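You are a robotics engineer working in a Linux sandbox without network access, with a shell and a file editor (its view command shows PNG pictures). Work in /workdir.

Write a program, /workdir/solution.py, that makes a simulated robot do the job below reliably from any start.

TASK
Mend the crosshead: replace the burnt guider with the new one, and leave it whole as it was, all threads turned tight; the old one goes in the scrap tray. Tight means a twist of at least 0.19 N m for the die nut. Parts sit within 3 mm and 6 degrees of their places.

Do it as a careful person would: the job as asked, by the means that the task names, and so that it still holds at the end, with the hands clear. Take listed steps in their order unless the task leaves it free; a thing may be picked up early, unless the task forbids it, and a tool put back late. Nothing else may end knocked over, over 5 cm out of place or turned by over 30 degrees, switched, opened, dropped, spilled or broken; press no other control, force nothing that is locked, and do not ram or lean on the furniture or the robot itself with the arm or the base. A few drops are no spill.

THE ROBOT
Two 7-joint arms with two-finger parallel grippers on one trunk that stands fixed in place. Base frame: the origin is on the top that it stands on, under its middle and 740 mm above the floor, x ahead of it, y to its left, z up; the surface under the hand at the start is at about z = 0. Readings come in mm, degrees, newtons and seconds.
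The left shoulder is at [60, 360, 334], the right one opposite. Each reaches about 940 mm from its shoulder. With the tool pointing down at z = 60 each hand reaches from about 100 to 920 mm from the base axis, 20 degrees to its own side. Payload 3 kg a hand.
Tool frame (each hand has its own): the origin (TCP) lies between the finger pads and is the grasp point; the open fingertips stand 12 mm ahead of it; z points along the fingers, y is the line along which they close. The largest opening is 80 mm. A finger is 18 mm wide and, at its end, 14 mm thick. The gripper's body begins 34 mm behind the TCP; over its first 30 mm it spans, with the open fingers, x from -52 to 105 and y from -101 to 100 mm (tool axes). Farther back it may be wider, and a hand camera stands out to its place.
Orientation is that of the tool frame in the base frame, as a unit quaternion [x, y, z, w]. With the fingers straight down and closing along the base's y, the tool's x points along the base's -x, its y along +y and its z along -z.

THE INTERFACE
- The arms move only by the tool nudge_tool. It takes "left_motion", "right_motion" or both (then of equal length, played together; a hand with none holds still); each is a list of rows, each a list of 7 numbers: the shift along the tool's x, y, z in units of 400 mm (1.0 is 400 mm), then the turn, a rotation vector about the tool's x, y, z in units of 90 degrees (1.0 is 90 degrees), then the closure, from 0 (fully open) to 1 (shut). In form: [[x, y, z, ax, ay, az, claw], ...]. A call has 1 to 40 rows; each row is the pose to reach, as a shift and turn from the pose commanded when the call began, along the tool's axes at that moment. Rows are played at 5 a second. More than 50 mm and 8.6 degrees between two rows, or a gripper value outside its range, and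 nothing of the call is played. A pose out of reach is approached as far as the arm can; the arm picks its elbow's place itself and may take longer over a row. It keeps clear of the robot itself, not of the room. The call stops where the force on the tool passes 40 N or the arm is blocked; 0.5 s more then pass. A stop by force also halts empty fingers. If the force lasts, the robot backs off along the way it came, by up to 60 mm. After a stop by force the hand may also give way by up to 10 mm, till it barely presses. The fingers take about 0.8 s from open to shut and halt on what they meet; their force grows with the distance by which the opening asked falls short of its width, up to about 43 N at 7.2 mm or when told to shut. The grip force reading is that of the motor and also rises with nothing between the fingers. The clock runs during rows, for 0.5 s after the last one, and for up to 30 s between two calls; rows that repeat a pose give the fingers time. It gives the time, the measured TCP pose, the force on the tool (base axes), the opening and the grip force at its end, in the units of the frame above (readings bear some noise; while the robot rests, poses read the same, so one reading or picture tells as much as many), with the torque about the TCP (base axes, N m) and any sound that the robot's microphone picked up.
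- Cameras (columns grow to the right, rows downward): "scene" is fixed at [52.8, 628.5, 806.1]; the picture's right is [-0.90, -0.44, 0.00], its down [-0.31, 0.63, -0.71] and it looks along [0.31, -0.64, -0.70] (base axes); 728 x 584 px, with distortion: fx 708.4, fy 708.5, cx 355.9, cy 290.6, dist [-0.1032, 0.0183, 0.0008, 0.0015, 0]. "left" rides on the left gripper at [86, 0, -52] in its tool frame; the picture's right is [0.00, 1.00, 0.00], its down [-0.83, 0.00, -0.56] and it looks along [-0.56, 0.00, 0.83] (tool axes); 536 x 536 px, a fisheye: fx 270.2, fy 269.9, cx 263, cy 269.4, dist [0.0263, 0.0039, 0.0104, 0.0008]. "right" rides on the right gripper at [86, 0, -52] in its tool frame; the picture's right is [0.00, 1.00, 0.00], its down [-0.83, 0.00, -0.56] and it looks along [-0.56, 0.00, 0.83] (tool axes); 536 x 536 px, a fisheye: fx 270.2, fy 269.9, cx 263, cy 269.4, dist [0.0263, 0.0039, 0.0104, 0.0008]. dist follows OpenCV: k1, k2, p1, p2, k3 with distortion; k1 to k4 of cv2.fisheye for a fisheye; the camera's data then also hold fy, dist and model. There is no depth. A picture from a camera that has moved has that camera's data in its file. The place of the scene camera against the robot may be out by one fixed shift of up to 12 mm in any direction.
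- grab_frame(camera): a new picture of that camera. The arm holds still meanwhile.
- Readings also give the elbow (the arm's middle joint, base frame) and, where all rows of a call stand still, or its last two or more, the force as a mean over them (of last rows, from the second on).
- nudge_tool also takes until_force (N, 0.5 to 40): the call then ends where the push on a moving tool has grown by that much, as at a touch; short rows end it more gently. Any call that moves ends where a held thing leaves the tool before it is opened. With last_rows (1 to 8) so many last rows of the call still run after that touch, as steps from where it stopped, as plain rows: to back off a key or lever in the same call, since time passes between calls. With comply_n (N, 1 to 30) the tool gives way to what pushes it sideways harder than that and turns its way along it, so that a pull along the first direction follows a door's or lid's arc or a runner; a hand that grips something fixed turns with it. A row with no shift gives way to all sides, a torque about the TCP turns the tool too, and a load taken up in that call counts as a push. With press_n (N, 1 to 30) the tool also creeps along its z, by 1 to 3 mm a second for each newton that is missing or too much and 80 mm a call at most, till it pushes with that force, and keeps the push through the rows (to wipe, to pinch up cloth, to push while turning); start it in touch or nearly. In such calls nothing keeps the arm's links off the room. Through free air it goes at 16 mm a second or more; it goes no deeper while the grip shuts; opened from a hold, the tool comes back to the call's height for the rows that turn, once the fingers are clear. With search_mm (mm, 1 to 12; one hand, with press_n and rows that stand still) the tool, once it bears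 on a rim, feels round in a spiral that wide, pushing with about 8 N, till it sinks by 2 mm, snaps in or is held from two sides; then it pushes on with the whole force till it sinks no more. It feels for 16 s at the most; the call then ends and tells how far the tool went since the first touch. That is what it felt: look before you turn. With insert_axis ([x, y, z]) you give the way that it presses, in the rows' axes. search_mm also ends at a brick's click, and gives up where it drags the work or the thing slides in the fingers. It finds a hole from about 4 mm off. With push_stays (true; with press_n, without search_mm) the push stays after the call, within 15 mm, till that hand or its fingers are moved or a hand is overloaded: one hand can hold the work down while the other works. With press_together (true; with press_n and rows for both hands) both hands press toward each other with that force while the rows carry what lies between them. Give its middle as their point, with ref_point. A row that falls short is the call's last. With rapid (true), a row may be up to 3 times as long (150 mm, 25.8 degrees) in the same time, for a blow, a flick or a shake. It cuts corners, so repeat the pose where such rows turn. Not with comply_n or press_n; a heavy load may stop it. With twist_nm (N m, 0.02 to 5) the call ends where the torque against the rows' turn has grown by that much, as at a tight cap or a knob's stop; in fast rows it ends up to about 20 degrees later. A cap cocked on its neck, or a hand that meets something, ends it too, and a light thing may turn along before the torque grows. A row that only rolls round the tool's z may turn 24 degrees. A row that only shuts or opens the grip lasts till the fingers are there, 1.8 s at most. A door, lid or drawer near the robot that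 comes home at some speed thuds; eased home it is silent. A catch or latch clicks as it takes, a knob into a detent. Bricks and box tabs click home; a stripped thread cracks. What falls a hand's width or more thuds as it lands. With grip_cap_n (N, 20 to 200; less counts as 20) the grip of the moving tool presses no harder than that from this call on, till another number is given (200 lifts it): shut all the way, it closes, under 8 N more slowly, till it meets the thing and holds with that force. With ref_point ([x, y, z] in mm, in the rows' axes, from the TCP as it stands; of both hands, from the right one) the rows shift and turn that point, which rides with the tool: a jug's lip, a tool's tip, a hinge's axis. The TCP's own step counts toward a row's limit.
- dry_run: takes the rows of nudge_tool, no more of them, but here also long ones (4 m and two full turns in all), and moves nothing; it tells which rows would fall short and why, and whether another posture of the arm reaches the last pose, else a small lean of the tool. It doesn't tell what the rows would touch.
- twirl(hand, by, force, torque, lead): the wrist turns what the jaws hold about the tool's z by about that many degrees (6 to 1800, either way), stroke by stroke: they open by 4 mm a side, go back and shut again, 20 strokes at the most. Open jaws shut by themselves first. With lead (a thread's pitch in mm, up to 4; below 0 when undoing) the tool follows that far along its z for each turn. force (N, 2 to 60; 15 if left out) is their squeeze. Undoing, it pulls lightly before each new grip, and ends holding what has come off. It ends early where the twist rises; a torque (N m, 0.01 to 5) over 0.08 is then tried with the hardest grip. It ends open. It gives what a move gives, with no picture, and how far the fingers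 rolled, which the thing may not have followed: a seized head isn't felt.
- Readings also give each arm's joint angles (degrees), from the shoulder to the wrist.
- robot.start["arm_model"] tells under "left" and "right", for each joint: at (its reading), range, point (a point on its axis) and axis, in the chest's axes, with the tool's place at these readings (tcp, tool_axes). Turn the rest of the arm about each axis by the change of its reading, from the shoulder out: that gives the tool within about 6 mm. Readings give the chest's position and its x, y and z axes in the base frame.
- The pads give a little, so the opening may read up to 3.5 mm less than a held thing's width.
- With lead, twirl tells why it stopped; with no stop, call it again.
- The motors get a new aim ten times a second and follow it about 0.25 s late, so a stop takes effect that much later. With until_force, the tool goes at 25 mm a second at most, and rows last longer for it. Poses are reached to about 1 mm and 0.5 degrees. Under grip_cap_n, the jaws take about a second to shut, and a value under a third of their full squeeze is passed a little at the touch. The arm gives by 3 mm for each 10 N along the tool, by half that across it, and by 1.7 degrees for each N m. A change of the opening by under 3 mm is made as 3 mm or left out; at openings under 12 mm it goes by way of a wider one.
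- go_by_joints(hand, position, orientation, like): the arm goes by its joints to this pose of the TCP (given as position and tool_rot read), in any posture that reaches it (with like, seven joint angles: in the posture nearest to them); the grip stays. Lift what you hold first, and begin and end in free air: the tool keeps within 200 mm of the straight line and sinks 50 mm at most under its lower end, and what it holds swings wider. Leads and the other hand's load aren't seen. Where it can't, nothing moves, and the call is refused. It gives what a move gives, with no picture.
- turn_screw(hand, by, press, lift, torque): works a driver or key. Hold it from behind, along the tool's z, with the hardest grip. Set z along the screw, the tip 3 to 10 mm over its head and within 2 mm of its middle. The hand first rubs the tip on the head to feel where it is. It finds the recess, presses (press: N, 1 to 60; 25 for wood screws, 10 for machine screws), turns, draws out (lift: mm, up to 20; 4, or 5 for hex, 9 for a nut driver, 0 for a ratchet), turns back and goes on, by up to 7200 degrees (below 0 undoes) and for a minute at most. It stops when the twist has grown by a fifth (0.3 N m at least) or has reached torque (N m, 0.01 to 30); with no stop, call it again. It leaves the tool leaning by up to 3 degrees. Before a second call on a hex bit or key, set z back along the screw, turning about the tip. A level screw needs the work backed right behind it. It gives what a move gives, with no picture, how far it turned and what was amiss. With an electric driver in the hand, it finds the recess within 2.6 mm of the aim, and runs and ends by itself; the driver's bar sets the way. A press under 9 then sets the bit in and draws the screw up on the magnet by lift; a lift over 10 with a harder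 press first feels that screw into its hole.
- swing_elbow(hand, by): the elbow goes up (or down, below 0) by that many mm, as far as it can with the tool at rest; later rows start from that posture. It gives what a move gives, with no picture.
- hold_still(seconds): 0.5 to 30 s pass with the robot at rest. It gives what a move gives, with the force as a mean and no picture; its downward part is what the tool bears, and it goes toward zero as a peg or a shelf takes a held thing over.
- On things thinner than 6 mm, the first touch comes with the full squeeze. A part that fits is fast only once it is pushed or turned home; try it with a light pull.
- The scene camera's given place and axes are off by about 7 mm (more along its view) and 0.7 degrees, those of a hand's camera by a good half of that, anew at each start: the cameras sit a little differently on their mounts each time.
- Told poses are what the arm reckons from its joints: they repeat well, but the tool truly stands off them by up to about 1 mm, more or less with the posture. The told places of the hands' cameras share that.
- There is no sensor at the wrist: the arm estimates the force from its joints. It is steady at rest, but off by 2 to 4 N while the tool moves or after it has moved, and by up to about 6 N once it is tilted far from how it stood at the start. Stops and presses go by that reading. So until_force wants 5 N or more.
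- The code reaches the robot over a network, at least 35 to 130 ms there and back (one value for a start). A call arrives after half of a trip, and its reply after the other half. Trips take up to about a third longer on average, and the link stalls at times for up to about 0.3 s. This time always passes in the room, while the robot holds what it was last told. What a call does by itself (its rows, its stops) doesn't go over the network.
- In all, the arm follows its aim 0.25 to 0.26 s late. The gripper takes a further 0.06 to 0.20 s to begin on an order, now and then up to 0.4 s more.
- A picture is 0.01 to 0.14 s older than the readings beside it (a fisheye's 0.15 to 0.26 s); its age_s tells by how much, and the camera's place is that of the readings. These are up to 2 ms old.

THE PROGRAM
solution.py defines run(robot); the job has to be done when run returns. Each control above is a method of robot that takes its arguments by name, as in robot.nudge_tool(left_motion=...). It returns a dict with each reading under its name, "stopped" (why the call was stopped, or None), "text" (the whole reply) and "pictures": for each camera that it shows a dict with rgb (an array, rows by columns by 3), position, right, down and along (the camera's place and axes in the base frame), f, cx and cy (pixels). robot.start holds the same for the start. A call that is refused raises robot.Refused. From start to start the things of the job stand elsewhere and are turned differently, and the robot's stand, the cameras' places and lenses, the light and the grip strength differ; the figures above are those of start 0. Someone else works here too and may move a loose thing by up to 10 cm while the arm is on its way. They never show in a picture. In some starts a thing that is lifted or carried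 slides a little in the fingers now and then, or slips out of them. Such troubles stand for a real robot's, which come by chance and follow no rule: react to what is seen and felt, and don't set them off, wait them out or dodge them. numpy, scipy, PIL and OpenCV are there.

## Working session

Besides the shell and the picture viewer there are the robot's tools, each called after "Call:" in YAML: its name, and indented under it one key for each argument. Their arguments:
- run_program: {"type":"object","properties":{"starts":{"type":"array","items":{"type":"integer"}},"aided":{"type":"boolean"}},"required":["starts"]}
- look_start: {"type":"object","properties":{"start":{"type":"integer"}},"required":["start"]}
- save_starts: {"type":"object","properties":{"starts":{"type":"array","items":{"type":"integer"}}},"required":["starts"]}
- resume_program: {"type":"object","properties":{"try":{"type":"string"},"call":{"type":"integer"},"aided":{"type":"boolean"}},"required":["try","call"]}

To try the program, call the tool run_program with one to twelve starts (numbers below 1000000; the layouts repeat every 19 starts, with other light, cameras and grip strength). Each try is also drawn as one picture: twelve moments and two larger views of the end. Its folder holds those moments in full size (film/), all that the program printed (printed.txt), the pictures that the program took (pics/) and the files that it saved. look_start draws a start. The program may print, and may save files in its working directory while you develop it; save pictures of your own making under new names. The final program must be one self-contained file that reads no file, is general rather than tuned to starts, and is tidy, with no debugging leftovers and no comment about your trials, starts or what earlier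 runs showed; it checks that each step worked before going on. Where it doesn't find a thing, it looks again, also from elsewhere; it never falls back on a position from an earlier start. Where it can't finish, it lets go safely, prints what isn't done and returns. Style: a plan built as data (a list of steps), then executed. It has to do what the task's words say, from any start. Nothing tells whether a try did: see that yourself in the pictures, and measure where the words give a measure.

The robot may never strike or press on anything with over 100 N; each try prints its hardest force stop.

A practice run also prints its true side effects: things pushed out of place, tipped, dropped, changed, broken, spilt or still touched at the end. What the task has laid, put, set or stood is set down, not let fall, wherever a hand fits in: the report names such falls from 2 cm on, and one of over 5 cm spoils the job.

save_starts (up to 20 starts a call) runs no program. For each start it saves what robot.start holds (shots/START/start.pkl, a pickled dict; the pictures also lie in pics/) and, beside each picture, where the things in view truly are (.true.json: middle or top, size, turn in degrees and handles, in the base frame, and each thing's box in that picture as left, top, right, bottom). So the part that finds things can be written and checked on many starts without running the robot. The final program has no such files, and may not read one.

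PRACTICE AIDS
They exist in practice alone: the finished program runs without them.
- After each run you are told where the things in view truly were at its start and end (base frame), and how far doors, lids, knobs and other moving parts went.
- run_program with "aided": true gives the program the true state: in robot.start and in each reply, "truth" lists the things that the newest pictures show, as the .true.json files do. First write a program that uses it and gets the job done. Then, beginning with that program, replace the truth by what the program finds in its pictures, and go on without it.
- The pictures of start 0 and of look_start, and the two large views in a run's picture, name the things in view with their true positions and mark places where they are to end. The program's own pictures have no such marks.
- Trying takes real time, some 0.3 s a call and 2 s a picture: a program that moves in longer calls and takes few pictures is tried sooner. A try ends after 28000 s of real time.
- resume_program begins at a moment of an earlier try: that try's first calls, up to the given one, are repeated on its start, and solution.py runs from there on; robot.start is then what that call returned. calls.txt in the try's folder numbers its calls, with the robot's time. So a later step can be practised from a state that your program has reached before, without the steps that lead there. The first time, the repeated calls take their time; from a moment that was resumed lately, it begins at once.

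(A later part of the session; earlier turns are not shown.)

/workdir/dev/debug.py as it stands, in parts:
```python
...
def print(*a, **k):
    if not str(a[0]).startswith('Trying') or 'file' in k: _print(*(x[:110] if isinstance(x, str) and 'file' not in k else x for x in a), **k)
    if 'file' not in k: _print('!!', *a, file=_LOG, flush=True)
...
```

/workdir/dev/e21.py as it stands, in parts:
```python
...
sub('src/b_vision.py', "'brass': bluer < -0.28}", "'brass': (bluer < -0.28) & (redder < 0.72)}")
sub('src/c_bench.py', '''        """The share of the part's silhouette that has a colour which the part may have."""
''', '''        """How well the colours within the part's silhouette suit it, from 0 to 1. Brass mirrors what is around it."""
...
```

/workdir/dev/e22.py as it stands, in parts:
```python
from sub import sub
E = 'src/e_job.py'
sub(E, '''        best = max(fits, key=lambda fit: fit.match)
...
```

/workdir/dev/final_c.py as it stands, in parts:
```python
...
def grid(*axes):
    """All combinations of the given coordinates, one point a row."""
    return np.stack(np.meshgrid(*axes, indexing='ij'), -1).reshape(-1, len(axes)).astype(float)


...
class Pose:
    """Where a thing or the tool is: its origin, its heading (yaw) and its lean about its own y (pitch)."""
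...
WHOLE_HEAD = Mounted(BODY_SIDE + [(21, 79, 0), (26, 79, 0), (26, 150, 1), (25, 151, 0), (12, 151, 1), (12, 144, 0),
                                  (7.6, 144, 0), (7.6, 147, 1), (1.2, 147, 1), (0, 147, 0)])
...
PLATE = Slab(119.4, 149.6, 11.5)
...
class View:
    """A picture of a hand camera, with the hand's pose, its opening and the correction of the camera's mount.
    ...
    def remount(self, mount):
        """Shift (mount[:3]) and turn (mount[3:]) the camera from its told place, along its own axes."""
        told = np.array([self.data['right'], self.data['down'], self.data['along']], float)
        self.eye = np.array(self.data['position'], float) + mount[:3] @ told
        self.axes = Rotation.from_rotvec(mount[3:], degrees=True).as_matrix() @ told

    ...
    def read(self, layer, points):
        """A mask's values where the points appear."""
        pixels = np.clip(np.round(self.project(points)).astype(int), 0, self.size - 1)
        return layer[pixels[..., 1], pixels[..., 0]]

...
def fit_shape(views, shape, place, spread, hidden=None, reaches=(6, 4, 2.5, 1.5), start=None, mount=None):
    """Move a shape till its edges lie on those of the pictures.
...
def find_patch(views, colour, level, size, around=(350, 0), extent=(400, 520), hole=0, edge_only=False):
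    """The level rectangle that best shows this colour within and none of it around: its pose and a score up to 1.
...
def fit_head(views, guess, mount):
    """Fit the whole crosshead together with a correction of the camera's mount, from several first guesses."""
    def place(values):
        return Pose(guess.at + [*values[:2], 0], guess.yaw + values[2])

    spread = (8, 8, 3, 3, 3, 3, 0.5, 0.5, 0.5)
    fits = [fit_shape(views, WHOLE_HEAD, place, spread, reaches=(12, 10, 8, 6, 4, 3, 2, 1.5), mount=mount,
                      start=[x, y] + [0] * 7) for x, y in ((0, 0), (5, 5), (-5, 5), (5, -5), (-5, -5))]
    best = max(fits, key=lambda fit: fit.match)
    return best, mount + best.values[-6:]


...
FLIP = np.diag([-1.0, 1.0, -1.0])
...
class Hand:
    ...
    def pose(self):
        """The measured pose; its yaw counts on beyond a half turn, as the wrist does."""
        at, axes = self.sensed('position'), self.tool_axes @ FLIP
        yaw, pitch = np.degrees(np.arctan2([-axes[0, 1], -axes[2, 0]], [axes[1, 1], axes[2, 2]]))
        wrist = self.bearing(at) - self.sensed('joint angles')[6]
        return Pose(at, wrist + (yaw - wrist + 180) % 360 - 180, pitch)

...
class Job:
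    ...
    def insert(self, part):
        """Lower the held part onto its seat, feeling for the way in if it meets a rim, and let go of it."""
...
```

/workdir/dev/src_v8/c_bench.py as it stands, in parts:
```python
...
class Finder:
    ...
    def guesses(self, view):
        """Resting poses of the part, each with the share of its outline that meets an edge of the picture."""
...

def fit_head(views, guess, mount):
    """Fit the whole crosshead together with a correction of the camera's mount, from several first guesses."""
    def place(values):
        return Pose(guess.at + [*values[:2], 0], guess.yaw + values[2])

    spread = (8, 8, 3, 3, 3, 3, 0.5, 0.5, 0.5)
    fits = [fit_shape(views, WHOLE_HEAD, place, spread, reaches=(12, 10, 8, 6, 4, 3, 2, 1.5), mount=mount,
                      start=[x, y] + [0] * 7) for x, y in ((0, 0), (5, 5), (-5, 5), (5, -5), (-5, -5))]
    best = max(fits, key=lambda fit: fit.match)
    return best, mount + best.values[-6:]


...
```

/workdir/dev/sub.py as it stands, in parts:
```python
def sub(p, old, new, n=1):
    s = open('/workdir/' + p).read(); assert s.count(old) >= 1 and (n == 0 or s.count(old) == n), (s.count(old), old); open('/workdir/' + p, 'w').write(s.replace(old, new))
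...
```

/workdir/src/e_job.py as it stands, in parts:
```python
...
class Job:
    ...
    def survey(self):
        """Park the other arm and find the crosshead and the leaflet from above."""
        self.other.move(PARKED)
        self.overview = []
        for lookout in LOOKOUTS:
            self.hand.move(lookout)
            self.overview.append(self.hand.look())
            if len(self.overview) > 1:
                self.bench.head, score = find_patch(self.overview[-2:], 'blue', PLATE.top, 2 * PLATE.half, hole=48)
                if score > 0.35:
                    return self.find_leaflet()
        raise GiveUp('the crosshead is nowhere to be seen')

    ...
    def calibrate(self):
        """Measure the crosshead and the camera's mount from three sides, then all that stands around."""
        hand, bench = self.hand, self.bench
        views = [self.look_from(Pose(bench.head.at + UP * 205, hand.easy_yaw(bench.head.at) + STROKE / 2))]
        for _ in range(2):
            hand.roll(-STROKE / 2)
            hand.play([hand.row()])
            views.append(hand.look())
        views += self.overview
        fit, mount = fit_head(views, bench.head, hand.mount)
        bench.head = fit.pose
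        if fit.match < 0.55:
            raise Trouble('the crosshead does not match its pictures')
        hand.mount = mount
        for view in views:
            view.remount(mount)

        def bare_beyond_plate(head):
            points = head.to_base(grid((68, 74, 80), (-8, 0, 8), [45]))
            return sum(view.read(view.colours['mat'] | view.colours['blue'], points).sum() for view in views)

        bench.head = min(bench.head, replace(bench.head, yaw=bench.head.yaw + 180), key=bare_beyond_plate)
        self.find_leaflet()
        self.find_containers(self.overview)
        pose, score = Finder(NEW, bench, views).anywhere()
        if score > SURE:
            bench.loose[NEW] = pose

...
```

View /workdir/pics/a.png

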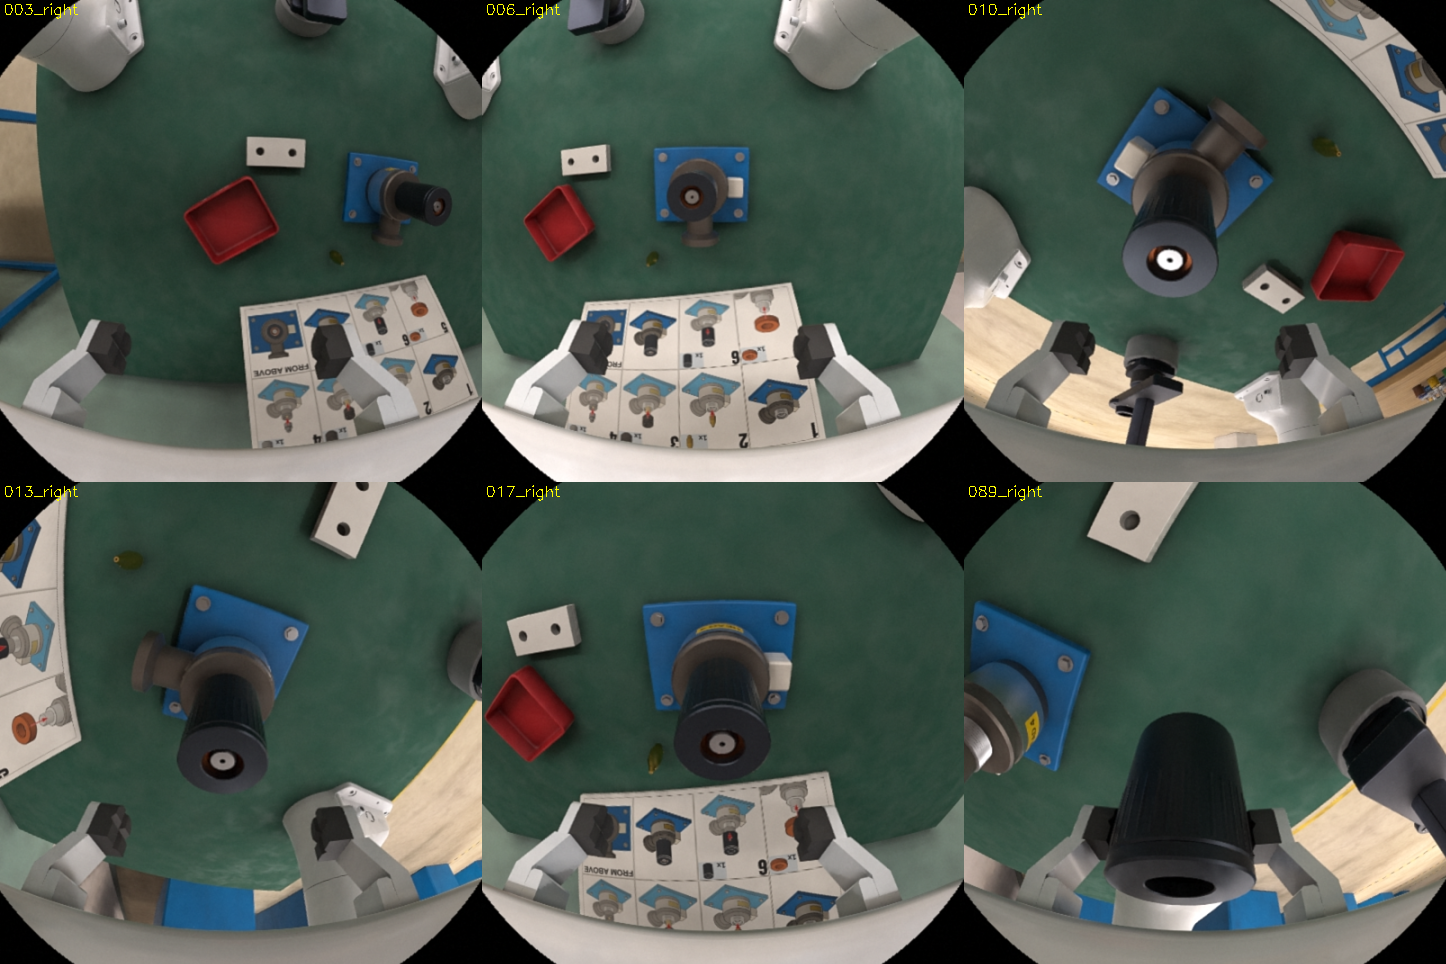

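```bash
cd /workdir && cat > dev/off.py <<'E'
import sys, json, glob, numpy as np, cv2
sys.path.insert(0,'/workdir/dev')
exec(''.join(open(f).read() for f in sorted(glob.glob('/workdir/src/*.py'))))
np.set_printoptions(suppress=True, precision=2, linewidth=200)
def load(png, opening=80.0, mount=np.zeros(6)):
    d=json.load(open(png[:-4]+'.json')); d['rgb']=cv2.imread(png)[:,:,::-1].copy()
    C=np.array([d['right'],d['down'],d['along']]).T
    a=np.array([-0.56,0,0.83]); a/=np.linalg.norm(a); a=np.array([-0.5573,0,0.8303])
    T=np.array([[0,1,0],[-a[2],0,a[0]],a]).T
    R=C@T.T; at=np.array(d['position'])-R@np.array([86,0,-52.])
    ax=R@FLIP
    yaw,pitch=np.degrees(np.arctan2([-ax[0,1],-ax[2,0]],[ax[1,1],ax[2,2]]))
    return View(d,Pose(at,yaw,pitch),opening,mount)
def calib_views(run):
    fs=sorted(glob.glob(f'/workdir/runs/{run}/pics/*_right.png'))[1:6]
    return [load(f) for f in fs]
E
cat > dev/t50.py <<'E'
exec(open('/workdir/dev/off.py').read())
run=sys.argv[1]
v=calib_views(run); print([ (x.hand.at, round(x.hand.yaw,1), round(x.hand.pitch,1)) for x in v])
guess,score=find_patch(v[:2],'blue',PLATE.top,2*PLATE.half,hole=48); print(guess,score)
views=v[2:]+v[:2]
def place(values): return Pose(guess.at+[*values[:2],0],guess.yaw+values[2])
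spread=(8,8,3,3,3,3,.5,.5,.5)
for x,y in ((0,0),(5,5),(-5,5),(5,-5),(-5,-5)):
    f=fit_shape(views,WHOLE_HEAD,place,spread,reaches=(12,10,8,6,4,3,2,1.5),mount=np.zeros(6),start=[x,y]+[0]*7)
    print(f.pose.at,round(f.pose.yaw,2),f.values[3:],round(f.match,3))
E
python dev/t50.py 059_start964; python dev/t50.py 059_start962; grep -h "fit_head" runs/05[46]*/log.txt | cut -c1-200 | head -30
```

```text
[(array([ 341.36, -119.76,  329.63]), np.float64(0.1), np.float64(14.5)), (array([341.19, 169.37, 330.29]), np.float64(0.1), np.float64(15.0)), (array([308.24, 140.09, 204.82]), np.float64(-141.6), np.float64(0.1)), (array([308.95, 139.99, 205.08]), np.float64(108.5), np.float64(-0.4)), (array([308.52, 140.28, 204.79]), np.float64(-1.3), np.float64(-0.6))]
Pose(at=array([307., 140.,   0.]), yaw=-2.0, pitch=0.0) 0.5792251825332642
[306.02 140.92   0.  ] -0.1 [-2.27 -2.41  5.73 -0.04 -0.46  0.15] 0.54
[309.8 144.6   0. ] -0.16 [ 1.42  0.43  7.38  0.05 -0.48  0.11] 0.57
[305.1 144.9   0. ] -0.09 [ 1.68 -3.24  5.34 -0.04 -0.47  0.15] 0.547
[309.64 140.24   0.  ] -0.12 [-2.92  0.41  7.32  0.04 -0.47  0.12] 0.548
[307.34 139.86   0.  ] -0.1 [-3.3  -1.39  6.23 -0.   -0.46  0.14] 0.538
[(array([ 339.06, -120.04,  329.27]), np.float64(0.1), np.float64(15.0)), (array([340.1 , 169.43, 328.59]), np.float64(0.1), np.float64(14.9)), (array([247.47, 196.49, 206.48]), np.float64(-133.9), np.float64(-0.2)), (array([247.29, 196.7 , 205.86]), np.float64(116.3), np.float64(-0.5)), (array([246.92, 196.96, 205.94]), np.float64(6.3), np.float64(-0.5))]
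Pose(at=array([247., 197.,   0.]), yaw=2.0, pitch=0.0) 0.5716232657432556
[254.95 198.57   0.  ] -0.14 [ 0.32  3.11 -0.65  0.57 -0.06  0.05] 0.742
[254.94 198.57   0.  ] -0.11 [ 0.34  3.13 -0.7   0.57 -0.06  0.06] 0.743
[244.06 199.65   0.  ] 0.05 [ 3.25 -5.67 -6.11  0.5   0.2   0.23] 0.527
[254.94 198.57   0.  ] -0.14 [ 0.33  3.13 -0.7   0.57 -0.06  0.05] 0.744
[246.7  196.41   0.  ] -0.01 [-0.49 -4.06 -5.04  0.61  0.13  0.17] 0.533
    fit_head  P([256. 194.   0.] y2 p0.0) [0. 0. 0. 0. 0. 0.] -> Fit([-0.6  5.  -2.2  4.4 -1.2 -2.  -0.1  0.3  0. ] m0.72) [ 4.4 -1.2 -2.  -0.1  0.3  0. ]
    fit_head  P([253.  47.   0.] y2 p0.0) [0. 0. 0. 0. 0. 0.] -> Fit([ 2.   2.5 -1.9  0.6 -2.  -2.1  0.7 -0.2  0. ] m0.75) [ 0.6 -2.  -2.1  0.7 -0.2  0. ]
    fit_head  P([304. 152.   0.] y2 p0.0) [0. 0. 0. 0. 0. 0.] -> Fit([ 1.3 -1.6 -2.1 -0.4 -0.5 -6.2  0.3  0.3  0. ] m0.74) [-0.4 -0.5 -6.2  0.3  0.3  0. ]
    fit_head  P([259.  -4.   0.] y-2 p0.0) [0. 0. 0. 0. 0. 0.] -> Fit([-3.1  3.5  1.9  4.6  0.7 -9.2 -0.1 -0.3 -0.1] m0.78) [ 4.6  0.7 -9.2 -0.1 -0.3 -0.1]
    fit_head  P([256.  59.   0.] y-2 p0.0) [0. 0. 0. 0. 0. 0.] -> Fit([ -0.5 -10.2   2.   -6.8   0.4  -5.9   0.2   0.3   0.2] m0.76) [-6.8  0.4 -5.9  0.2  0.3  0.2]
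    fit_head  P([256. 200.   0.] y-2 p0.0) [0. 0. 0. 0. 0. 0.] -> Fit([ -0.2   0.6   1.9  -0.5   0.3 -11.2   0.5   0.1   0.1] m0.78) [ -0.5   0.3 -11.2   0.5   0.1   0.1]
    fit_head  P([307.  98.   0.] y-2 p0.0) [0. 0. 0. 0. 0. 0.] -> Fit([-1.3  2.4  1.9  1.5 -1.9 -7.5  0.2  0.   0.2] m0.71) [ 1.5 -1.9 -7.5  0.2  0.   0.2]
    fit_head  P([301. 146.   0.] y2 p0.0) [0. 0. 0. 0. 0. 0.] -> Fit([ 4.4  5.3 -2.1 -0.2  2.1  6.9  0.2 -0.4 -0.2] m0.68) [-0.2  2.1  6.9  0.2 -0.4 -0.2]
    fit_head  P([202. 149.   0.] y2 p0.0) [0. 0. 0. 0. 0. 0.] -> Fit([ 3.7  1.1 -2.   0.3  0.7  6.2 -0.1  0.1 -0.1] m0.69) [ 0.3  0.7  6.2 -0.1  0.1 -0.1]
    fit_head  P([256. 146.   0.] y2 p0.0) [0. 0. 0. 0. 0. 0.] -> Fit([-2.2  3.8 -2.1  2.6 -0.6 -0.2 -0.1  0.1 -0.1] m0.77) [ 2.6 -0.6 -0.2 -0.1  0.1 -0.1]
    fit_head  P([253.  50.   0.] y-2 p0.0) [0. 0. 0. 0. 0. 0.] -> Fit([ 1.9  0.4  1.9  0.3  0.3  5.4 -0.1 -0.1  0.2] m0.77) [ 0.3  0.3  5.4 -0.1 -0.1  0.2]
    fit_head  P([304.   5.   0.] y-2 p0.0) [0. 0. 0. 0. 0. 0.] -> Fit([ 0.3 -4.   2.   0.9 -1.1 -2.8  0.   0.4 -0.1] m0.73) [ 0.9 -1.1 -2.8  0.   0.4 -0.1]
    fit_head  P([307. 155.   0.] y-2 p0.0) [0. 0. 0. 0. 0. 0.] -> Fit([-2.3 -4.1  1.8 -2.1 -3.   5.3 -0.1  0.2  0.2] m0.74) [-2.1 -3.   5.3 -0.1  0.2  0.2]
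    fit_head  P([256.  95.   0.] y2 p0.0) [0. 0. 0. 0. 0. 0.] -> Fit([-1.1  6.  -2.3  1.8 -1.2 -3.1 -0.1 -0.1 -0.3] m0.77) [ 1.8 -1.2 -3.1 -0.1 -0.1 -0.3]
    fit_head  P([199. 155.   0.] y-2 p0.0) [0. 0. 0. 0. 0. 0.] -> Fit([ 5.7 -5.1  1.9 -2.5  0.8  2.8  0.6  0.4  0.4] m0.76) [-2.5  0.8  2.8  0.6  0.4  0.4]
    fit_head  P([304.  53.   0.] y-2 p0.0) [0. 0. 0. 0. 0. 0.] -> Fit([ 1.4 -2.2  1.9 -3.4 -2.6  2.4  0.4 -0.1  0.1] m0.80) [-3.4 -2.6  2.4  0.4 -0.1  0.1]
    fit_head  P([256. 200.   0.] y-2 p0.0) [0. 0. 0. 0. 0. 0.] -> Fit([-1.2  0.6  2.   1.2  1.8  1.7 -0.4 -0.2  0.4] m0.75) [ 1.2  1.8  1.7 -0.4 -0.2  0.4]
    fit_head  P([301. 149.   0.] y2 p0.0) [0. 0. 0. 0. 0. 0.] -> Fit([ 3.5  0.5 -2.3 -1.4  0.8  2.2  0.3  0.2 -0.5] m0.69) [-1.4  0.8  2.2  0.3  0.2 -0.5]
    fit_head  P([307.  98.   0.] y2 p0.0) [0. 0. 0. 0. 0. 0.] -> Fit([-1.5  1.6 -2.2  0.2 -3.1 -6.5  0.4 -0.2 -0.1] m0.77) [ 0.2 -3.1 -6.5  0.4 -0.2 -0.1]
    fit_head  P([256. 200.   0.] y2 p0.0) [0. 0. 0. 0. 0. 0.] -> Fit([-0.   0.4 -2.  -0.3 -3.5  2.8  0.4  0.  -0.2] m0.74) [-0.3 -3.5  2.8  0.4  0.  -0.2]
    fit_head  P([253.  50.   0.] y2 p0.0) [0. 0. 0. 0. 0. 0.] -> Fit([ 1.1 -0.2 -2.2 -0.1 -2.5 -2.1  0.3  0.1 -0.4] m0.75) [-0.1 -2.5 -2.1  0.3  0.1 -0.4]
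    fit_head  P([304. 149.   0.] y2 p0.0) [0. 0. 0. 0. 0. 0.] -> Fit([ 1.5  1.3 -2.1  1.4 -2.4 -3.8  0.4  0.2 -0.3] m0.79) [ 1.4 -2.4 -3.8  0.4  0.2 -0.3]
    fit_head  P([256.   5.   0.] y2 p0.0) [0. 0. 0. 0. 0. 0.] -> Fit([-1.9 -4.3 -2.  -1.  -1.4 -5.6  0.1  0.2 -0.1] m0.76) [-1.  -1.4 -5.6  0.1  0.2 -0.1]
    fit_head  P([250.  44.   0.] y-2 p0.0) [0. 0. 0. 0. 0. 0.] -> Fit([ 4.3  5.7  1.9  4.5  1.7 -0.4  0.3 -0.6  0.5] m0.75) [ 4.5  1.7 -0.4  0.3 -0.6  0.5]
```

```bash
cd /workdir && nproc && cat > dev/t51.py <<'E'
exec(open('/workdir/dev/off.py').read())
import re, multiprocessing as mp, pickle, time
cv2.setNumThreads(1)
def one(run):
    try: v=calib_views(run)
    except Exception: return None
    if len(v)<5 or abs(v[0].hand.at[2]-330)>5 or any(abs(x.hand.at[2]-205)>4 for x in v[2:]): return None
    guess,score=find_patch(v[:2],'blue',PLATE.top,2*PLATE.half,hole=48)
    g2,s2=find_patch(v[2:],'blue',PLATE.top,2*PLATE.half,around=guess.at[:2],extent=(150,150),hole=48)
    views=v[2:]+v[:2]
    spread=(8,8,3,3,3,3,.5,.5,.5)
    out=[]
    for x,y in grid((-8,0,8),(-8,0,8)):
        for w in views: w.remount(np.zeros(6))
        def place(values): return Pose(guess.at+[*values[:2],0],guess.yaw+values[2])
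        f=fit_shape(views,WHOLE_HEAD,place,spread,reaches=(12,10,8,6,4,3,2,1.5),mount=np.zeros(6),start=[x,y]+[0]*7)
        out.append((f.pose.at[:2],f.values[3:],f.match))
    return run,guess.at[:2],g2.at[:2],out
if __name__=='__main__':
    runs={}
    for d in sorted(glob.glob('/workdir/runs/0[3-9]*_start*')):
        if len(glob.glob(d+'/pics/*_right.png'))>6: runs[d.split('start')[1]]=d.split('/')[-1]
    t=time.time()
    with mp.Pool() as p: R=[r for r in p.map(one,list(runs.values()),1) if r]
    pickle.dump(R,open('/workdir/dev/t51.pkl','wb')); print(len(R),time.time()-t)
E
OMP_NUM_THREADS=1 OPENBLAS_NUM_THREADS=1 timeout 3000 python dev/t51.py
```

```text
2
139 179.0758101940155
```

```bash
cd /workdir && python - <<'E'
import pickle,numpy as np
np.set_printoptions(suppress=True,precision=1,linewidth=200)
R=pickle.load(open('dev/t51.pkl','rb'))
rows=[]
for run,g,g2,out in R:
    best=max(out,key=lambda o:o[2]); T=np.round((best[0]-[5,0])/50)*50+[5,0]
    good=[np.linalg.norm(o[0]-best[0])<1.5 for o in out]
    bad=[o[2] for o,k in zip(out,good) if not k]
    rows.append((best[2],run,np.linalg.norm(best[0]-T),np.linalg.norm(g-T),np.linalg.norm(g2-T),sum(good),max(bad+[0]),best[1]))
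rows.sort(key=lambda r:r[0])
for r in rows[:12]: print(round(r[0],2),r[1],np.array(r[2:5]),r[5],round(r[6],2),r[7])
A=np.array([[r[0],*r[2:7]] for r in rows]); print(np.percentile(A,[0,5,50,95,100],axis=0).round(2).tolist())
print(sorted((r[5],r[1],round(r[3],1),round(r[4],1)) for r in rows)[:10])
print(sorted(((round(r[6],2),round(r[0],2),r[1]) for r in rows),reverse=True)[:8])
print(np.std([r[7] for r in rows],axis=0).round(2).tolist(),np.abs([r[7] for r in rows]).max(0))
E
```

```text
0.66 038_start390 [0.8 4.1 1.4] 6 0.48 [ 1.6 -0.5  6.6  0.4  0.5 -0.2]
0.67 038_start387 [1.  7.2 4. ] 4 0.51 [ 3.8  1.7  4.4  0.3 -0.1 -0. ]
0.68 054_start779 [1.3 5.7 2.2] 4 0.47 [-0.1  2.1  6.9  0.2 -0.4 -0.2]
0.68 058_start953 [1.1 1.  1. ] 9 0 [  2.3   3.4 -10.8  -0.1   0.2  -0.4]
0.68 039_start438 [0.9 6.3 2. ] 5 0.49 [-4.5 -3.5 -5.6 -0.2  0.  -0.2]
0.69 056_start789 [0.8 4.1 1.4] 6 0.51 [-1.4  0.8  2.3  0.3  0.2 -0.5]
0.69 059_start1276 [0.4 6.3 2. ] 4 0.52 [-3.8 -1.   2.8  0.4  0.3  0. ]
0.69 054_start780 [0.7 3.2 3.2] 6 0.52 [ 0.3  0.7  6.2 -0.1  0.1 -0.1]
0.69 048_start594 [1.2 4.5 2.8] 5 0.52 [-1.5  1.1  4.3  0.4  0.3 -0. ]
0.7 031_start109 [0.6 7.1 2.2] 5 0.5 [-0.8  1.8 -0.6  0.8 -0.  -0.2]
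0.7 036_start196 [1.2 5.4 2.2] 4 0.55 [ 5.1  1.  -6.3  0.2  0.1 -0.3]
0.7 038_start386 [1.8 8.1 8.1] 5 0.3 [ 1.9 -0.1 14.7  0.3  0.2  0.3]
[[0.66, 0.11, 1.0, 1.0, 1.0, 0.0], [0.69, 0.31, 1.0, 1.0, 3.0, 0.36], [0.75, 0.91, 4.47, 2.0, 6.0, 0.55], [0.79, 1.55, 9.07, 4.16, 8.0, 0.59], [0.8, 1.81, 11.7, 8.06, 9.0, 0.61]]
[(np.int64(1), '059_start964', np.float64(10.2), np.float64(2.2)), (np.int64(2), '038_start391', np.float64(11.2), np.float64(5.4)), (np.int64(2), '048_start596', np.float64(10.3), np.float64(5.0)), (np.int64(2), '058_start955', np.float64(11.7), np.float64(1.4)), (np.int64(3), '032_start123', np.float64(8.0), np.float64(5.0)), (np.int64(3), '032_start129', np.float64(9.4), np.float64(2.8)), (np.int64(3), '037_start207', np.float64(8.5), np.float64(5.0)), (np.int64(3), '038_start382', np.float64(8.2), np.float64(2.2)), (np.int64(3), '045_start588', np.float64(8.2), np.float64(2.2)), (np.int64(3), '048_start578', np.float64(9.2), np.float64(3.6))]
[(0.61, 0.8, '045_start588'), (0.61, 0.78, '056_start793'), (0.61, 0.78, '045_start576'), (0.59, 0.79, '039_start393'), (0.59, 0.78, '032_start126'), (0.59, 0.77, '058_start961'), (0.59, 0.77, '058_start956'), (0.59, 0.77, '056_start785')]
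[2.4, 2.15, 5.28, 0.25, 0.24, 0.26] [ 6.8  6.1 15.5  0.9  0.8  0.8]
```

```bash
cd /workdir/dev && python - <<'E'
from sub import *
sub('src/c_bench.py', '''def fit_head(views, guess, mount):
    """Fit the whole crosshead together with a correction of the camera's mount, from several first guesses."""
''', '''def find_plate(views, **where):
    """The rough pose of the crosshead's blue plate and how sure that is, from 0 to 1."""
    return find_patch(views, 'blue', PLATE.top, 2 * PLATE.half, hole=48, **where)


def fit_head(views, guess, mount):
    """Fit the whole crosshead together with a correction of the camera's mount, from several first guesses."""
''')
sub('src/c_bench.py', '''start=[x, y] + [0] * 7) for x, y in ((0, 0), (5, 5), (-5, 5), (5, -5), (-5, -5))]''', '''start=[x, y] + [0] * 7) for x, y in grid((-7, 0, 7), (-7, 0, 7))]''')
sub('src/e_job.py', '''find_patch(self.overview[-2:], 'blue', PLATE.top, 2 * PLATE.half, hole=48)''', '''find_plate(self.overview[-2:])''')
sub('src/e_job.py', '''        views += self.overview
        fit, mount = fit_head(views, bench.head, hand.mount)
''', '''        rough, _ = find_plate(views, around=bench.head.at, extent=(150, 150))
        views += self.overview
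        fit, mount = fit_head(views, rough, hand.mount)
''')
E
cd /workdir && cat > dev/t52.py <<'E'
exec(open('/workdir/dev/off.py').read())
import multiprocessing as mp, pickle
cv2.setNumThreads(1)
_fs=fit_shape; ALL=[]
def fit_shape(*a,**k):
    ALL.append(_fs(*a,**k)); return ALL[-1]
def one(r):
    ALL.clear()
    v=calib_views(r[0]); guess,_=find_plate(v[:2]); rough,_=find_plate(v[2:],around=guess.at,extent=(150,150))
    fit,mount=fit_head(v[2:]+v[:2],rough,np.zeros(6))
    T=np.round((fit.pose.at[:2]-[5,0])/50)*50+[5,0]
    return r[0],fit.match,np.linalg.norm(fit.pose.at[:2]-T),sum(np.linalg.norm(f.pose.at-fit.pose.at)<1.5 for f in ALL),fit.pose.yaw,max(o[2] for o in r[3])-fit.match
with mp.Pool() as p: R=p.map(one,pickle.load(open('/workdir/dev/t51.pkl','rb')),1)
print(np.percentile([r[1:] for r in R],[0,5,50,95,100],axis=0)); print([r for r in R if '964' in r[0]])
E
OMP_NUM_THREADS=1 OPENBLAS_NUM_THREADS=1 timeout 560 python dev/t52.py
```

```text
[[ 0.66  0.11  2.   -0.46 -0.  ]
 [ 0.69  0.3   4.9  -0.29 -0.  ]
 [ 0.75  0.91  8.   -0.09 -0.  ]
 [ 0.79  1.55  9.    0.07  0.  ]
 [ 0.8   1.82  9.    0.23  0.  ]]
[('059_start964', 0.7668053120828782, np.float64(1.2431710163744398), np.int64(2), np.float64(-0.10332058532241906), -0.00082452830667612)]
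```

```bash
cd /workdir && cat > dev/t53.py <<'E'
exec(open('/workdir/dev/off.py').read())
import multiprocessing as mp, pickle
cv2.setNumThreads(1)
def one(a):
    i,r=a; rng=np.random.default_rng(i)
    best=max(r[3],key=lambda o:o[2]); v=calib_views(r[0])
    want=np.r_[rng.normal(0,1,3)*[4.5,4.5,7],rng.normal(0,.4,3)] if '964' not in r[0] else best[1]
    base=best[1]-want                       # start from a mount that is off by `want`
    for w in v: w.remount(base)
    guess,_=find_plate(v[:2]); rough,_=find_plate(v[2:],around=guess.at,extent=(150,150))
    def place(values): return Pose(rough.at+[*values[:2],0],rough.yaw+values[2])
    def ok(start,reaches=(12,10,8,6,4,3,2,1.5)):
        f=fit_shape(v[2:]+v[:2],WHOLE_HEAD,place,(8,8,3,3,3,3,.5,.5,.5),reaches=reaches,mount=base,start=start)
        return np.linalg.norm(f.pose.at[:2]-best[0])<1.5 and f.match>best[2]-.05
    G=grid((-1,0,1),(-1,0,1))
    return r[0],want,np.linalg.norm(rough.at[:2]-best[0]),sum(ok([7*x,7*y]+[0]*7) for x,y in G),sum(ok([0,0,0,6*x,6*y,0,0,0,0]) for x,y in G),sum(ok([0,0,0,6*x,6*y,0,0,0,0],(20,16,12,10,8,6,4,3,2,1.5)) for x,y in G)
D=pickle.load(open('/workdir/dev/t51.pkl','rb')); D=D[::2]+[r for r in D if '964' in r[0]]
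with mp.Pool() as p: R=p.map(one,list(enumerate(D)),1)
print(R[-1]); A=np.array([r[3:] for r in R]); print('none',(A==0).sum(0),'of',len(A),'mean',A.mean(0))
for r in R:
    if min(r[4:])<3: print(r[0],r[1],round(r[2],1),*r[3:])
E
OMP_NUM_THREADS=1 OPENBLAS_NUM_THREADS=1 timeout 570 python dev/t53.py
```

```text
('059_start964', array([ 6.74, -2.66,  5.82,  0.03, -0.46,  0.12]), np.float64(1.1465458864794609), np.int64(2), np.int64(5), np.int64(6))
none [6 3 0] of 71 mean [5.08 5.89 7.89]
034_start115 [  9.18 -11.5    2.93  -0.23  -0.18  -0.09] 8.7 0 0 1
036_start192 [-7.82 -6.01 -9.53 -0.14 -0.93 -0.08] 6.7 1 2 4
037_start202 [  8.22 -13.85   6.71   0.03   0.53   0.15] 6.5 0 0 2
037_start204 [  3.13  -4.41 -11.01  -1.17  -0.14   0.5 ] 2.1 0 2 5
038_start388 [-6.29 -5.42 -9.12 -0.25  0.58 -0.64] 7.9 0 2 4
039_start396 [ -8.66 -13.58   8.08   0.63   0.53  -0.17] 4.0 0 1 3
056_start790 [  3.79 -13.39  -2.14   0.58  -0.5    0.02] 6.5 0 0 2
```

```bash
cd /workdir/dev && python - <<'E'
from sub import *
sub('src/c_bench.py', '''    fits = [fit_shape(views, WHOLE_HEAD, place, spread, reaches=(12, 10, 8, 6, 4, 3, 2, 1.5), mount=mount,
                      start=[x, y] + [0] * 7) for x, y in grid((-7, 0, 7), (-7, 0, 7))]
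''', '''    fits = [fit_shape(views, WHOLE_HEAD, place, spread, reaches=(20, 16, 12, 10, 8, 6, 4, 3, 2, 1.5), mount=mount,
                      start=[0, 0, 0, right, down, 0, 0, 0, 0]) for right, down in grid((-6, 0, 6), (-6, 0, 6))]
''')
E
cd /workdir; OMP_NUM_THREADS=1 OPENBLAS_NUM_THREADS=1 timeout 570 python dev/t52.py && python dev/build.py final && awk 'length>120' solution.py && diff dev/final_c.py solution.py
```

```text
[[ 0.66  0.11  6.   -0.45 -0.  ]
 [ 0.69  0.3   8.9  -0.28 -0.  ]
 [ 0.75  0.9   9.   -0.09 -0.  ]
 [ 0.79  1.55  9.    0.06  0.  ]
 [ 0.8   1.81  9.    0.25  0.  ]]
[('059_start964', 0.7669694328473184, np.float64(1.248179647058599), np.int64(8), np.float64(-0.1180741122731952), -0.0009886490711163987)]
706a707,711
> def find_plate(views, **where):
>     """The rough pose of the crosshead's blue plate and how sure that is, from 0 to 1."""
>     return find_patch(views, 'blue', PLATE.top, 2 * PLATE.half, hole=48, **where)
> 
> 
713,714c718,719
<     fits = [fit_shape(views, WHOLE_HEAD, place, spread, reaches=(12, 10, 8, 6, 4, 3, 2, 1.5), mount=mount,
<                       start=[x, y] + [0] * 7) for x, y in ((0, 0), (5, 5), (-5, 5), (5, -5), (-5, -5))]
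---
>     fits = [fit_shape(views, WHOLE_HEAD, place, spread, reaches=(20, 16, 12, 10, 8, 6, 4, 3, 2, 1.5), mount=mount,
>                       start=[0, 0, 0, right, down, 0, 0, 0, 0]) for right, down in grid((-6, 0, 6), (-6, 0, 6))]
1122c1127
<                 self.bench.head, score = find_patch(self.overview[-2:], 'blue', PLATE.top, 2 * PLATE.half, hole=48)
---
>                 self.bench.head, score = find_plate(self.overview[-2:])
1138a1144
>         rough, _ = find_plate(views, around=bench.head.at, extent=(150, 150))
1140c1146
<         fit, mount = fit_head(views, bench.head, hand.mount)
---
>         fit, mount = fit_head(views, rough, hand.mount)
```

Call:
run_program:
  starts: [964,2000,2001,2002,2003,2004,2005,2006,2007,2008,2009,2010]

```text
start 964: the program ran to its end; ended at 546 s after 317 calls; force stops 0; side effects: none; picture: runs/060_start964/film.png
truly, at the start (base frame, mm): new guider middle [427.0, 66.0, 25.0], turned -155.0 degrees; crosshead die middle [305.0, 150.0, 130.0], turned -90.0 degrees; pressure ring middle [305.0, 150.0, 139.0], turned -90.0 degrees; die nut middle [305.0, 150.0, 115.0], turned -90.0 degrees; scrap top [364.0, -118.0, 4.0], turned -60.0 degrees; leaflet middle [605.0, 119.0, 133.0], turned -82.0 degrees; scrap tray middle [364.0, -118.0, 18.0], turned -60.0 degrees
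truly, at the end (base frame, mm): new guider middle [305.0, 150.0, 99.0], turned -136.0 degrees; crosshead die middle [305.0, 149.0, 130.0], turned -178.0 degrees; pressure ring middle [305.0, 149.0, 139.0], turned -90.0 degrees; die nut middle [305.0, 150.0, 115.0], turned -104.0 degrees; burnt guider middle [363.0, -119.0, 29.0], turned -136.0 degrees; scrap top [364.0, -118.0, 4.0], turned -60.0 degrees; leaflet middle [605.0, 119.0, 133.0], turned -82.0 degrees; scrap tray middle [364.0, -118.0, 18.0], turned -60.0 degrees
Trying again: the fingers have not closed on the part.
Trying again: the die carrier is not where it was.
The crosshead is mended.

start 2000: the program ran to its end; ended at 527 s after 313 calls; force stops 0; side effects: none; picture: runs/060_start2000/film.png
truly, at the start (base frame, mm): new guider middle [301.0, 36.0, 25.0], turned -127.0 degrees; crosshead die middle [305.0, 150.0, 130.0], turned -90.0 degrees; pressure ring middle [305.0, 150.0, 139.0], turned -90.0 degrees; die nut middle [305.0, 150.0, 115.0], turned -90.0 degrees; scrap top [364.0, -88.0, 4.0], turned -112.0 degrees; leaflet middle [509.0, 241.0, 133.0], turned -81.0 degrees; scrap tray middle [364.0, -88.0, 18.0], turned -112.0 degrees
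truly, at the end (base frame, mm): new guider middle [305.0, 150.0, 99.0], turned -127.0 degrees; crosshead die middle [305.0, 149.0, 130.0], turned -89.0 degrees; pressure ring middle [305.0, 149.0, 139.0], turned -88.0 degrees; die nut middle [305.0, 150.0, 115.0], turned -89.0 degrees; burnt guider middle [365.0, -90.0, 29.0], turned -75.0 degrees; scrap top [364.0, -88.0, 4.0], turned -112.0 degrees; leaflet middle [509.0, 241.0, 133.0], turned -81.0 degrees; scrap tray middle [364.0, -88.0, 18.0], turned -112.0 degrees
Trying again: the pressure ring has slipped from the fingers.
The crosshead is mended.

start 2001: the program ran to its end; ended at 469 s after 290 calls; force stops 0; side effects: none; picture: runs/060_start2001/film.png
truly, at the start (base frame, mm): new guider middle [270.0, -140.0, 25.0], turned 21.0 degrees; crosshead die middle [255.0, 100.0, 130.0], turned -90.0 degrees; pressure ring middle [255.0, 100.0, 139.0], turned -90.0 degrees; die nut middle [255.0, 100.0, 115.0], turned -90.0 degrees; scrap top [358.0, -43.0, 4.0], turned -158.0 degrees; leaflet middle [591.0, 107.0, 133.0], turned -87.0 degrees
truly, at the end (base frame, mm): crosshead die middle [256.0, 99.0, 130.0], turned -89.0 degrees; pressure ring middle [256.0, 99.0, 139.0], turned -75.0 degrees; die nut middle [255.0, 100.0, 115.0], turned -106.0 degrees; burnt guider middle [357.0, -44.0, 29.0], turned -105.0 degrees; scrap top [358.0, -43.0, 4.0], turned -158.0 degrees; scrap tray middle [358.0, -43.0, 18.0], turned -158.0 degrees; leaflet middle [591.0, 107.0, 133.0], turned -87.0 degrees
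The crosshead is mended.

start 2002: the program ran to its end; ended at 472 s after 293 calls; force stops 0; side effects: none; picture: runs/060_start2002/film.png
truly, at the start (base frame, mm): new guider middle [193.0, 61.0, 25.0], turned 117.0 degrees; crosshead die middle [205.0, 150.0, 130.0], turned -90.0 degrees; pressure ring middle [205.0, 150.0, 139.0], turned -90.0 degrees; die nut middle [205.0, 150.0, 115.0], turned -90.0 degrees; scrap top [300.0, -116.0, 4.0], turned -59.0 degrees; leaflet middle [416.0, 261.0, 133.0], turned -73.0 degrees; scrap tray middle [300.0, -116.0, 18.0], turned -59.0 degrees
truly, at the end (base frame, mm): crosshead die middle [206.0, 149.0, 130.0], turned -89.0 degrees; pressure ring middle [206.0, 149.0, 139.0], turned -90.0 degrees; die nut middle [205.0, 150.0, 115.0], turned -101.0 degrees; burnt guider middle [300.0, -118.0, 29.0], turned -151.0 degrees; scrap top [300.0, -116.0, 4.0], turned -59.0 degrees; leaflet middle [416.0, 261.0, 133.0], turned -73.0 degrees; scrap tray middle [300.0, -116.0, 18.0], turned -59.0 degrees
The crosshead is mended.

start 2003: the program ran to its end; ended at 487 s after 293 calls; force stops 0; side effects: none; picture: runs/060_start2003/film.png
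truly, at the start (base frame, mm): new guider middle [358.0, -66.0, 25.0], turned -134.0 degrees; crosshead die middle [305.0, 50.0, 130.0], turned -90.0 degrees; pressure ring middle [305.0, 50.0, 139.0], turned -90.0 degrees; die nut middle [305.0, 50.0, 115.0], turned -90.0 degrees; scrap top [349.0, -205.0, 4.0], turned -89.0 degrees; leaflet middle [620.0, 38.0, 133.0], turned -78.0 degrees; scrap tray middle [349.0, -205.0, 18.0], turned -89.0 degrees
truly, at the end (base frame, mm): new guider middle [305.0, 50.0, 99.0], turned -120.0 degrees; crosshead die middle [306.0, 49.0, 130.0], turned -88.0 degrees; pressure ring middle [306.0, 49.0, 139.0], turned -90.0 degrees; die nut middle [305.0, 50.0, 115.0], turned -82.0 degrees; burnt guider middle [349.0, -206.0, 29.0], turned -165.0 degrees; scrap top [349.0, -205.0, 4.0], turned -89.0 degrees; leaflet middle [620.0, 38.0, 133.0], turned -78.0 degrees; scrap tray middle [349.0, -205.0, 18.0], turned -89.0 degrees
The crosshead is mended.

start 2004: the program ran to its end; ended at 476 s after 292 calls; force stops 0; side effects: none; picture: runs/060_start2004/film.png
truly, at the start (base frame, mm): new guider middle [343.0, 72.0, 25.0], turned -161.0 degrees; crosshead die middle [255.0, 200.0, 130.0], turned -90.0 degrees; pressure ring middle [255.0, 200.0, 139.0], turned -90.0 degrees; die nut middle [255.0, 200.0, 115.0], turned -90.0 degrees; scrap top [89.0, 122.0, 4.0], turned 12.0 degrees; leaflet middle [545.0, 186.0, 133.0], turned -107.0 degrees
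truly, at the end (base frame, mm): new guider middle [255.0, 200.0, 99.0], turned -161.0 degrees; crosshead die middle [255.0, 200.0, 130.0], turned 108.0 degrees; pressure ring middle [256.0, 200.0, 139.0], turned -90.0 degrees; die nut middle [255.0, 200.0, 115.0], turned -93.0 degrees; burnt guider middle [88.0, 121.0, 29.0], turned -122.0 degrees; scrap top [89.0, 122.0, 4.0], turned 12.0 degrees; scrap tray middle [89.0, 122.0, 18.0], turned 12.0 degrees; leaflet middle [545.0, 186.0, 133.0], turned -107.0 degrees
The crosshead is mended.

start 2005: the program ran to its end; ended at 533 s after 299 calls; force stops 0; side effects: none; picture: runs/060_start2005/film.png
truly, at the start (base frame, mm): new guider middle [453.0, 121.0, 25.0], turned 0.0 degrees; crosshead die middle [305.0, 150.0, 130.0], turned -90.0 degrees; pressure ring middle [305.0, 150.0, 139.0], turned -90.0 degrees; die nut middle [305.0, 150.0, 115.0], turned -90.0 degrees; scrap top [415.0, -111.0, 4.0], turned 102.0 degrees; leaflet middle [626.0, 35.0, 133.0], turned -95.0 degrees; scrap tray middle [415.0, -111.0, 18.0], turned 102.0 degrees
truly, at the end (base frame, mm): new guider middle [305.0, 150.0, 99.0], turned -15.0 degrees; crosshead die middle [305.0, 150.0, 130.0], turned -70.0 degrees; pressure ring middle [304.0, 150.0, 139.0], turned -72.0 degrees; die nut middle [305.0, 150.0, 115.0], turned -102.0 degrees; burnt guider middle [415.0, -113.0, 29.0], turned -150.0 degrees; scrap top [415.0, -111.0, 4.0], turned 102.0 degrees; leaflet middle [626.0, 35.0, 133.0], turned -95.0 degrees; scrap tray middle [415.0, -111.0, 18.0], turned 102.0 degrees
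Trying again: the die carrier has slipped from the fingers.
The crosshead is mended.

start 2006: the program ran to its end; ended at 540 s after 315 calls; force stops 0; side effects: none; picture: runs/060_start2006/film.png
truly, at the start (base frame, mm): new guider middle [359.0, -11.0, 9.0], turned 1.0 degrees; crosshead die middle [305.0, 100.0, 130.0], turned -90.0 degrees; pressure ring middle [305.0, 100.0, 139.0], turned -90.0 degrees; die nut middle [305.0, 100.0, 115.0], turned -90.0 degrees; scrap top [172.0, -68.0, 4.0], turned -85.0 degrees; leaflet middle [629.0, 16.0, 133.0], turned -93.0 degrees
truly, at the end (base frame, mm): new guider middle [305.0, 100.0, 99.0], turned 40.0 degrees; crosshead die middle [305.0, 99.0, 130.0], turned -72.0 degrees; pressure ring middle [306.0, 99.0, 139.0], turned -90.0 degrees; die nut middle [305.0, 100.0, 115.0], turned -103.0 degrees; burnt guider middle [173.0, -69.0, 29.0], turned -44.0 degrees; scrap top [172.0, -68.0, 4.0], turned -85.0 degrees; scrap tray middle [172.0, -68.0, 18.0], turned -85.0 degrees; leaflet middle [629.0, 16.0, 133.0], turned -93.0 degrees
Trying again: the crosshead die has slipped from the fingers.
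The crosshead is mended.

start 2007: the program ran to its end; ended at 447 s after 287 calls; force stops 0; side effects: none; picture: runs/060_start2007/film.png
truly, at the start (base frame, mm): new guider middle [185.0, 153.0, 25.0], turned 48.0 degrees; crosshead die middle [255.0, 200.0, 130.0], turned -90.0 degrees; pressure ring middle [255.0, 200.0, 139.0], turned -90.0 degrees; die nut middle [255.0, 200.0, 115.0], turned -90.0 degrees; scrap top [330.0, -11.0, 4.0], turned -66.0 degrees; leaflet middle [579.0, 155.0, 133.0], turned -100.0 degrees; scrap tray middle [330.0, -11.0, 18.0], turned -66.0 degrees
truly, at the end (base frame, mm): new guider middle [255.0, 200.0, 99.0], turned 107.0 degrees; crosshead die middle [256.0, 199.0, 130.0], turned -88.0 degrees; pressure ring middle [256.0, 199.0, 139.0], turned -91.0 degrees; die nut middle [255.0, 200.0, 115.0], turned -64.0 degrees; burnt guider middle [329.0, -12.0, 29.0], turned -150.0 degrees; scrap top [330.0, -11.0, 4.0], turned -66.0 degrees; scrap tray middle [330.0, -11.0, 18.0], turned -66.0 degrees; leaflet middle [579.0, 155.0, 133.0], turned -100.0 degrees
The crosshead is mended.

start 2008: the program ran to its end; ended at 540 s after 316 calls; force stops 1, the hardest at 40 N; side effects: none; picture: runs/060_start2008/film.png
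truly, at the start (base frame, mm): new guider middle [151.0, -37.0, 25.0], turned 126.0 degrees; crosshead die middle [255.0, 50.0, 130.0], turned -90.0 degrees; pressure ring middle [255.0, 50.0, 139.0], turned -90.0 degrees; die nut middle [255.0, 50.0, 115.0], turned -90.0 degrees; scrap top [321.0, -98.0, 4.0], turned -173.0 degrees; leaflet middle [579.0, 65.0, 133.0], turned -94.0 degrees; scrap tray middle [321.0, -98.0, 18.0], turned -173.0 degrees
truly, at the end (base frame, mm): new guider middle [255.0, 50.0, 99.0], turned 51.0 degrees; crosshead die middle [255.0, 49.0, 130.0], turned -83.0 degrees; pressure ring middle [256.0, 49.0, 139.0], turned -90.0 degrees; die nut middle [255.0, 50.0, 115.0], turned -103.0 degrees; burnt guider middle [321.0, -99.0, 29.0], turned -104.0 degrees; scrap top [321.0, -98.0, 4.0], turned -173.0 degrees; scrap tray middle [321.0, -98.0, 18.0], turned -173.0 degrees; leaflet middle [579.0, 65.0, 133.0], turned -94.0 degrees
Trying again: the die carrier has slipped from the fingers.
The crosshead is mended.

start 2009: the program ran to its end; ended at 475 s after 292 calls; force stops 0; side effects: none; picture: runs/060_start2009/film.png
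truly, at the start (base frame, mm): new guider middle [427.0, 66.0, 25.0], turned -155.0 degrees; crosshead die middle [305.0, 150.0, 130.0], turned -90.0 degrees; pressure ring middle [305.0, 150.0, 139.0], turned -90.0 degrees; die nut middle [305.0, 150.0, 115.0], turned -90.0 degrees; scrap top [364.0, -118.0, 4.0], turned -60.0 degrees; leaflet middle [605.0, 119.0, 133.0], turned -82.0 degrees; scrap tray middle [364.0, -118.0, 18.0], turned -60.0 degrees
truly, at the end (base frame, mm): new guider middle [305.0, 150.0, 99.0], turned -137.0 degrees; crosshead die middle [305.0, 149.0, 130.0], turned -136.0 degrees; pressure ring middle [305.0, 149.0, 139.0], turned -90.0 degrees; die nut middle [305.0, 150.0, 115.0], turned -103.0 degrees; burnt guider middle [364.0, -120.0, 29.0], turned -134.0 degrees; scrap top [364.0, -118.0, 4.0], turned -60.0 degrees; leaflet middle [605.0, 119.0, 133.0], turned -82.0 degrees; scrap tray middle [364.0, -118.0, 18.0], turned -60.0 degrees
The crosshead is mended.

start 2010: the program ran to its end; ended at 633 s after 391 calls; force stops 0; side effects: none; picture: runs/060_start2010/film.png
truly, at the start (base frame, mm): crosshead die middle [255.0, 0.0, 130.0], turned -90.0 degrees; die nut middle [255.0, 0.0, 115.0], turned -90.0 degrees; scrap top [322.0, -249.0, 4.0], turned -89.0 degrees; leaflet middle [560.0, -79.0, 133.0], turned -100.0 degrees
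truly, at the end (base frame, mm): crosshead die middle [255.0, -1.0, 130.0], turned -83.0 degrees; pressure ring middle [256.0, -1.0, 139.0], turned 5.0 degrees; die nut middle [255.0, 0.0, 115.0], turned -101.0 degrees; burnt guider middle [324.0, -249.0, 29.0], turned -163.0 degrees; scrap top [322.0, -249.0, 4.0], turned -89.0 degrees; leaflet middle [560.0, -79.0, 133.0], turned -100.0 degrees; scrap tray middle [322.0, -249.0, 18.0], turned -89.0 degrees
Trying again: the arm falls short of its aim.
Trying again: a move was refused: it found no way there; nothing moved.
Trying again: the die carrier has slipped from the fingers.
Trying again: the fingers have not closed on the part.
Trying again: the pressure ring is not where it was.
The crosshead is mended.
```

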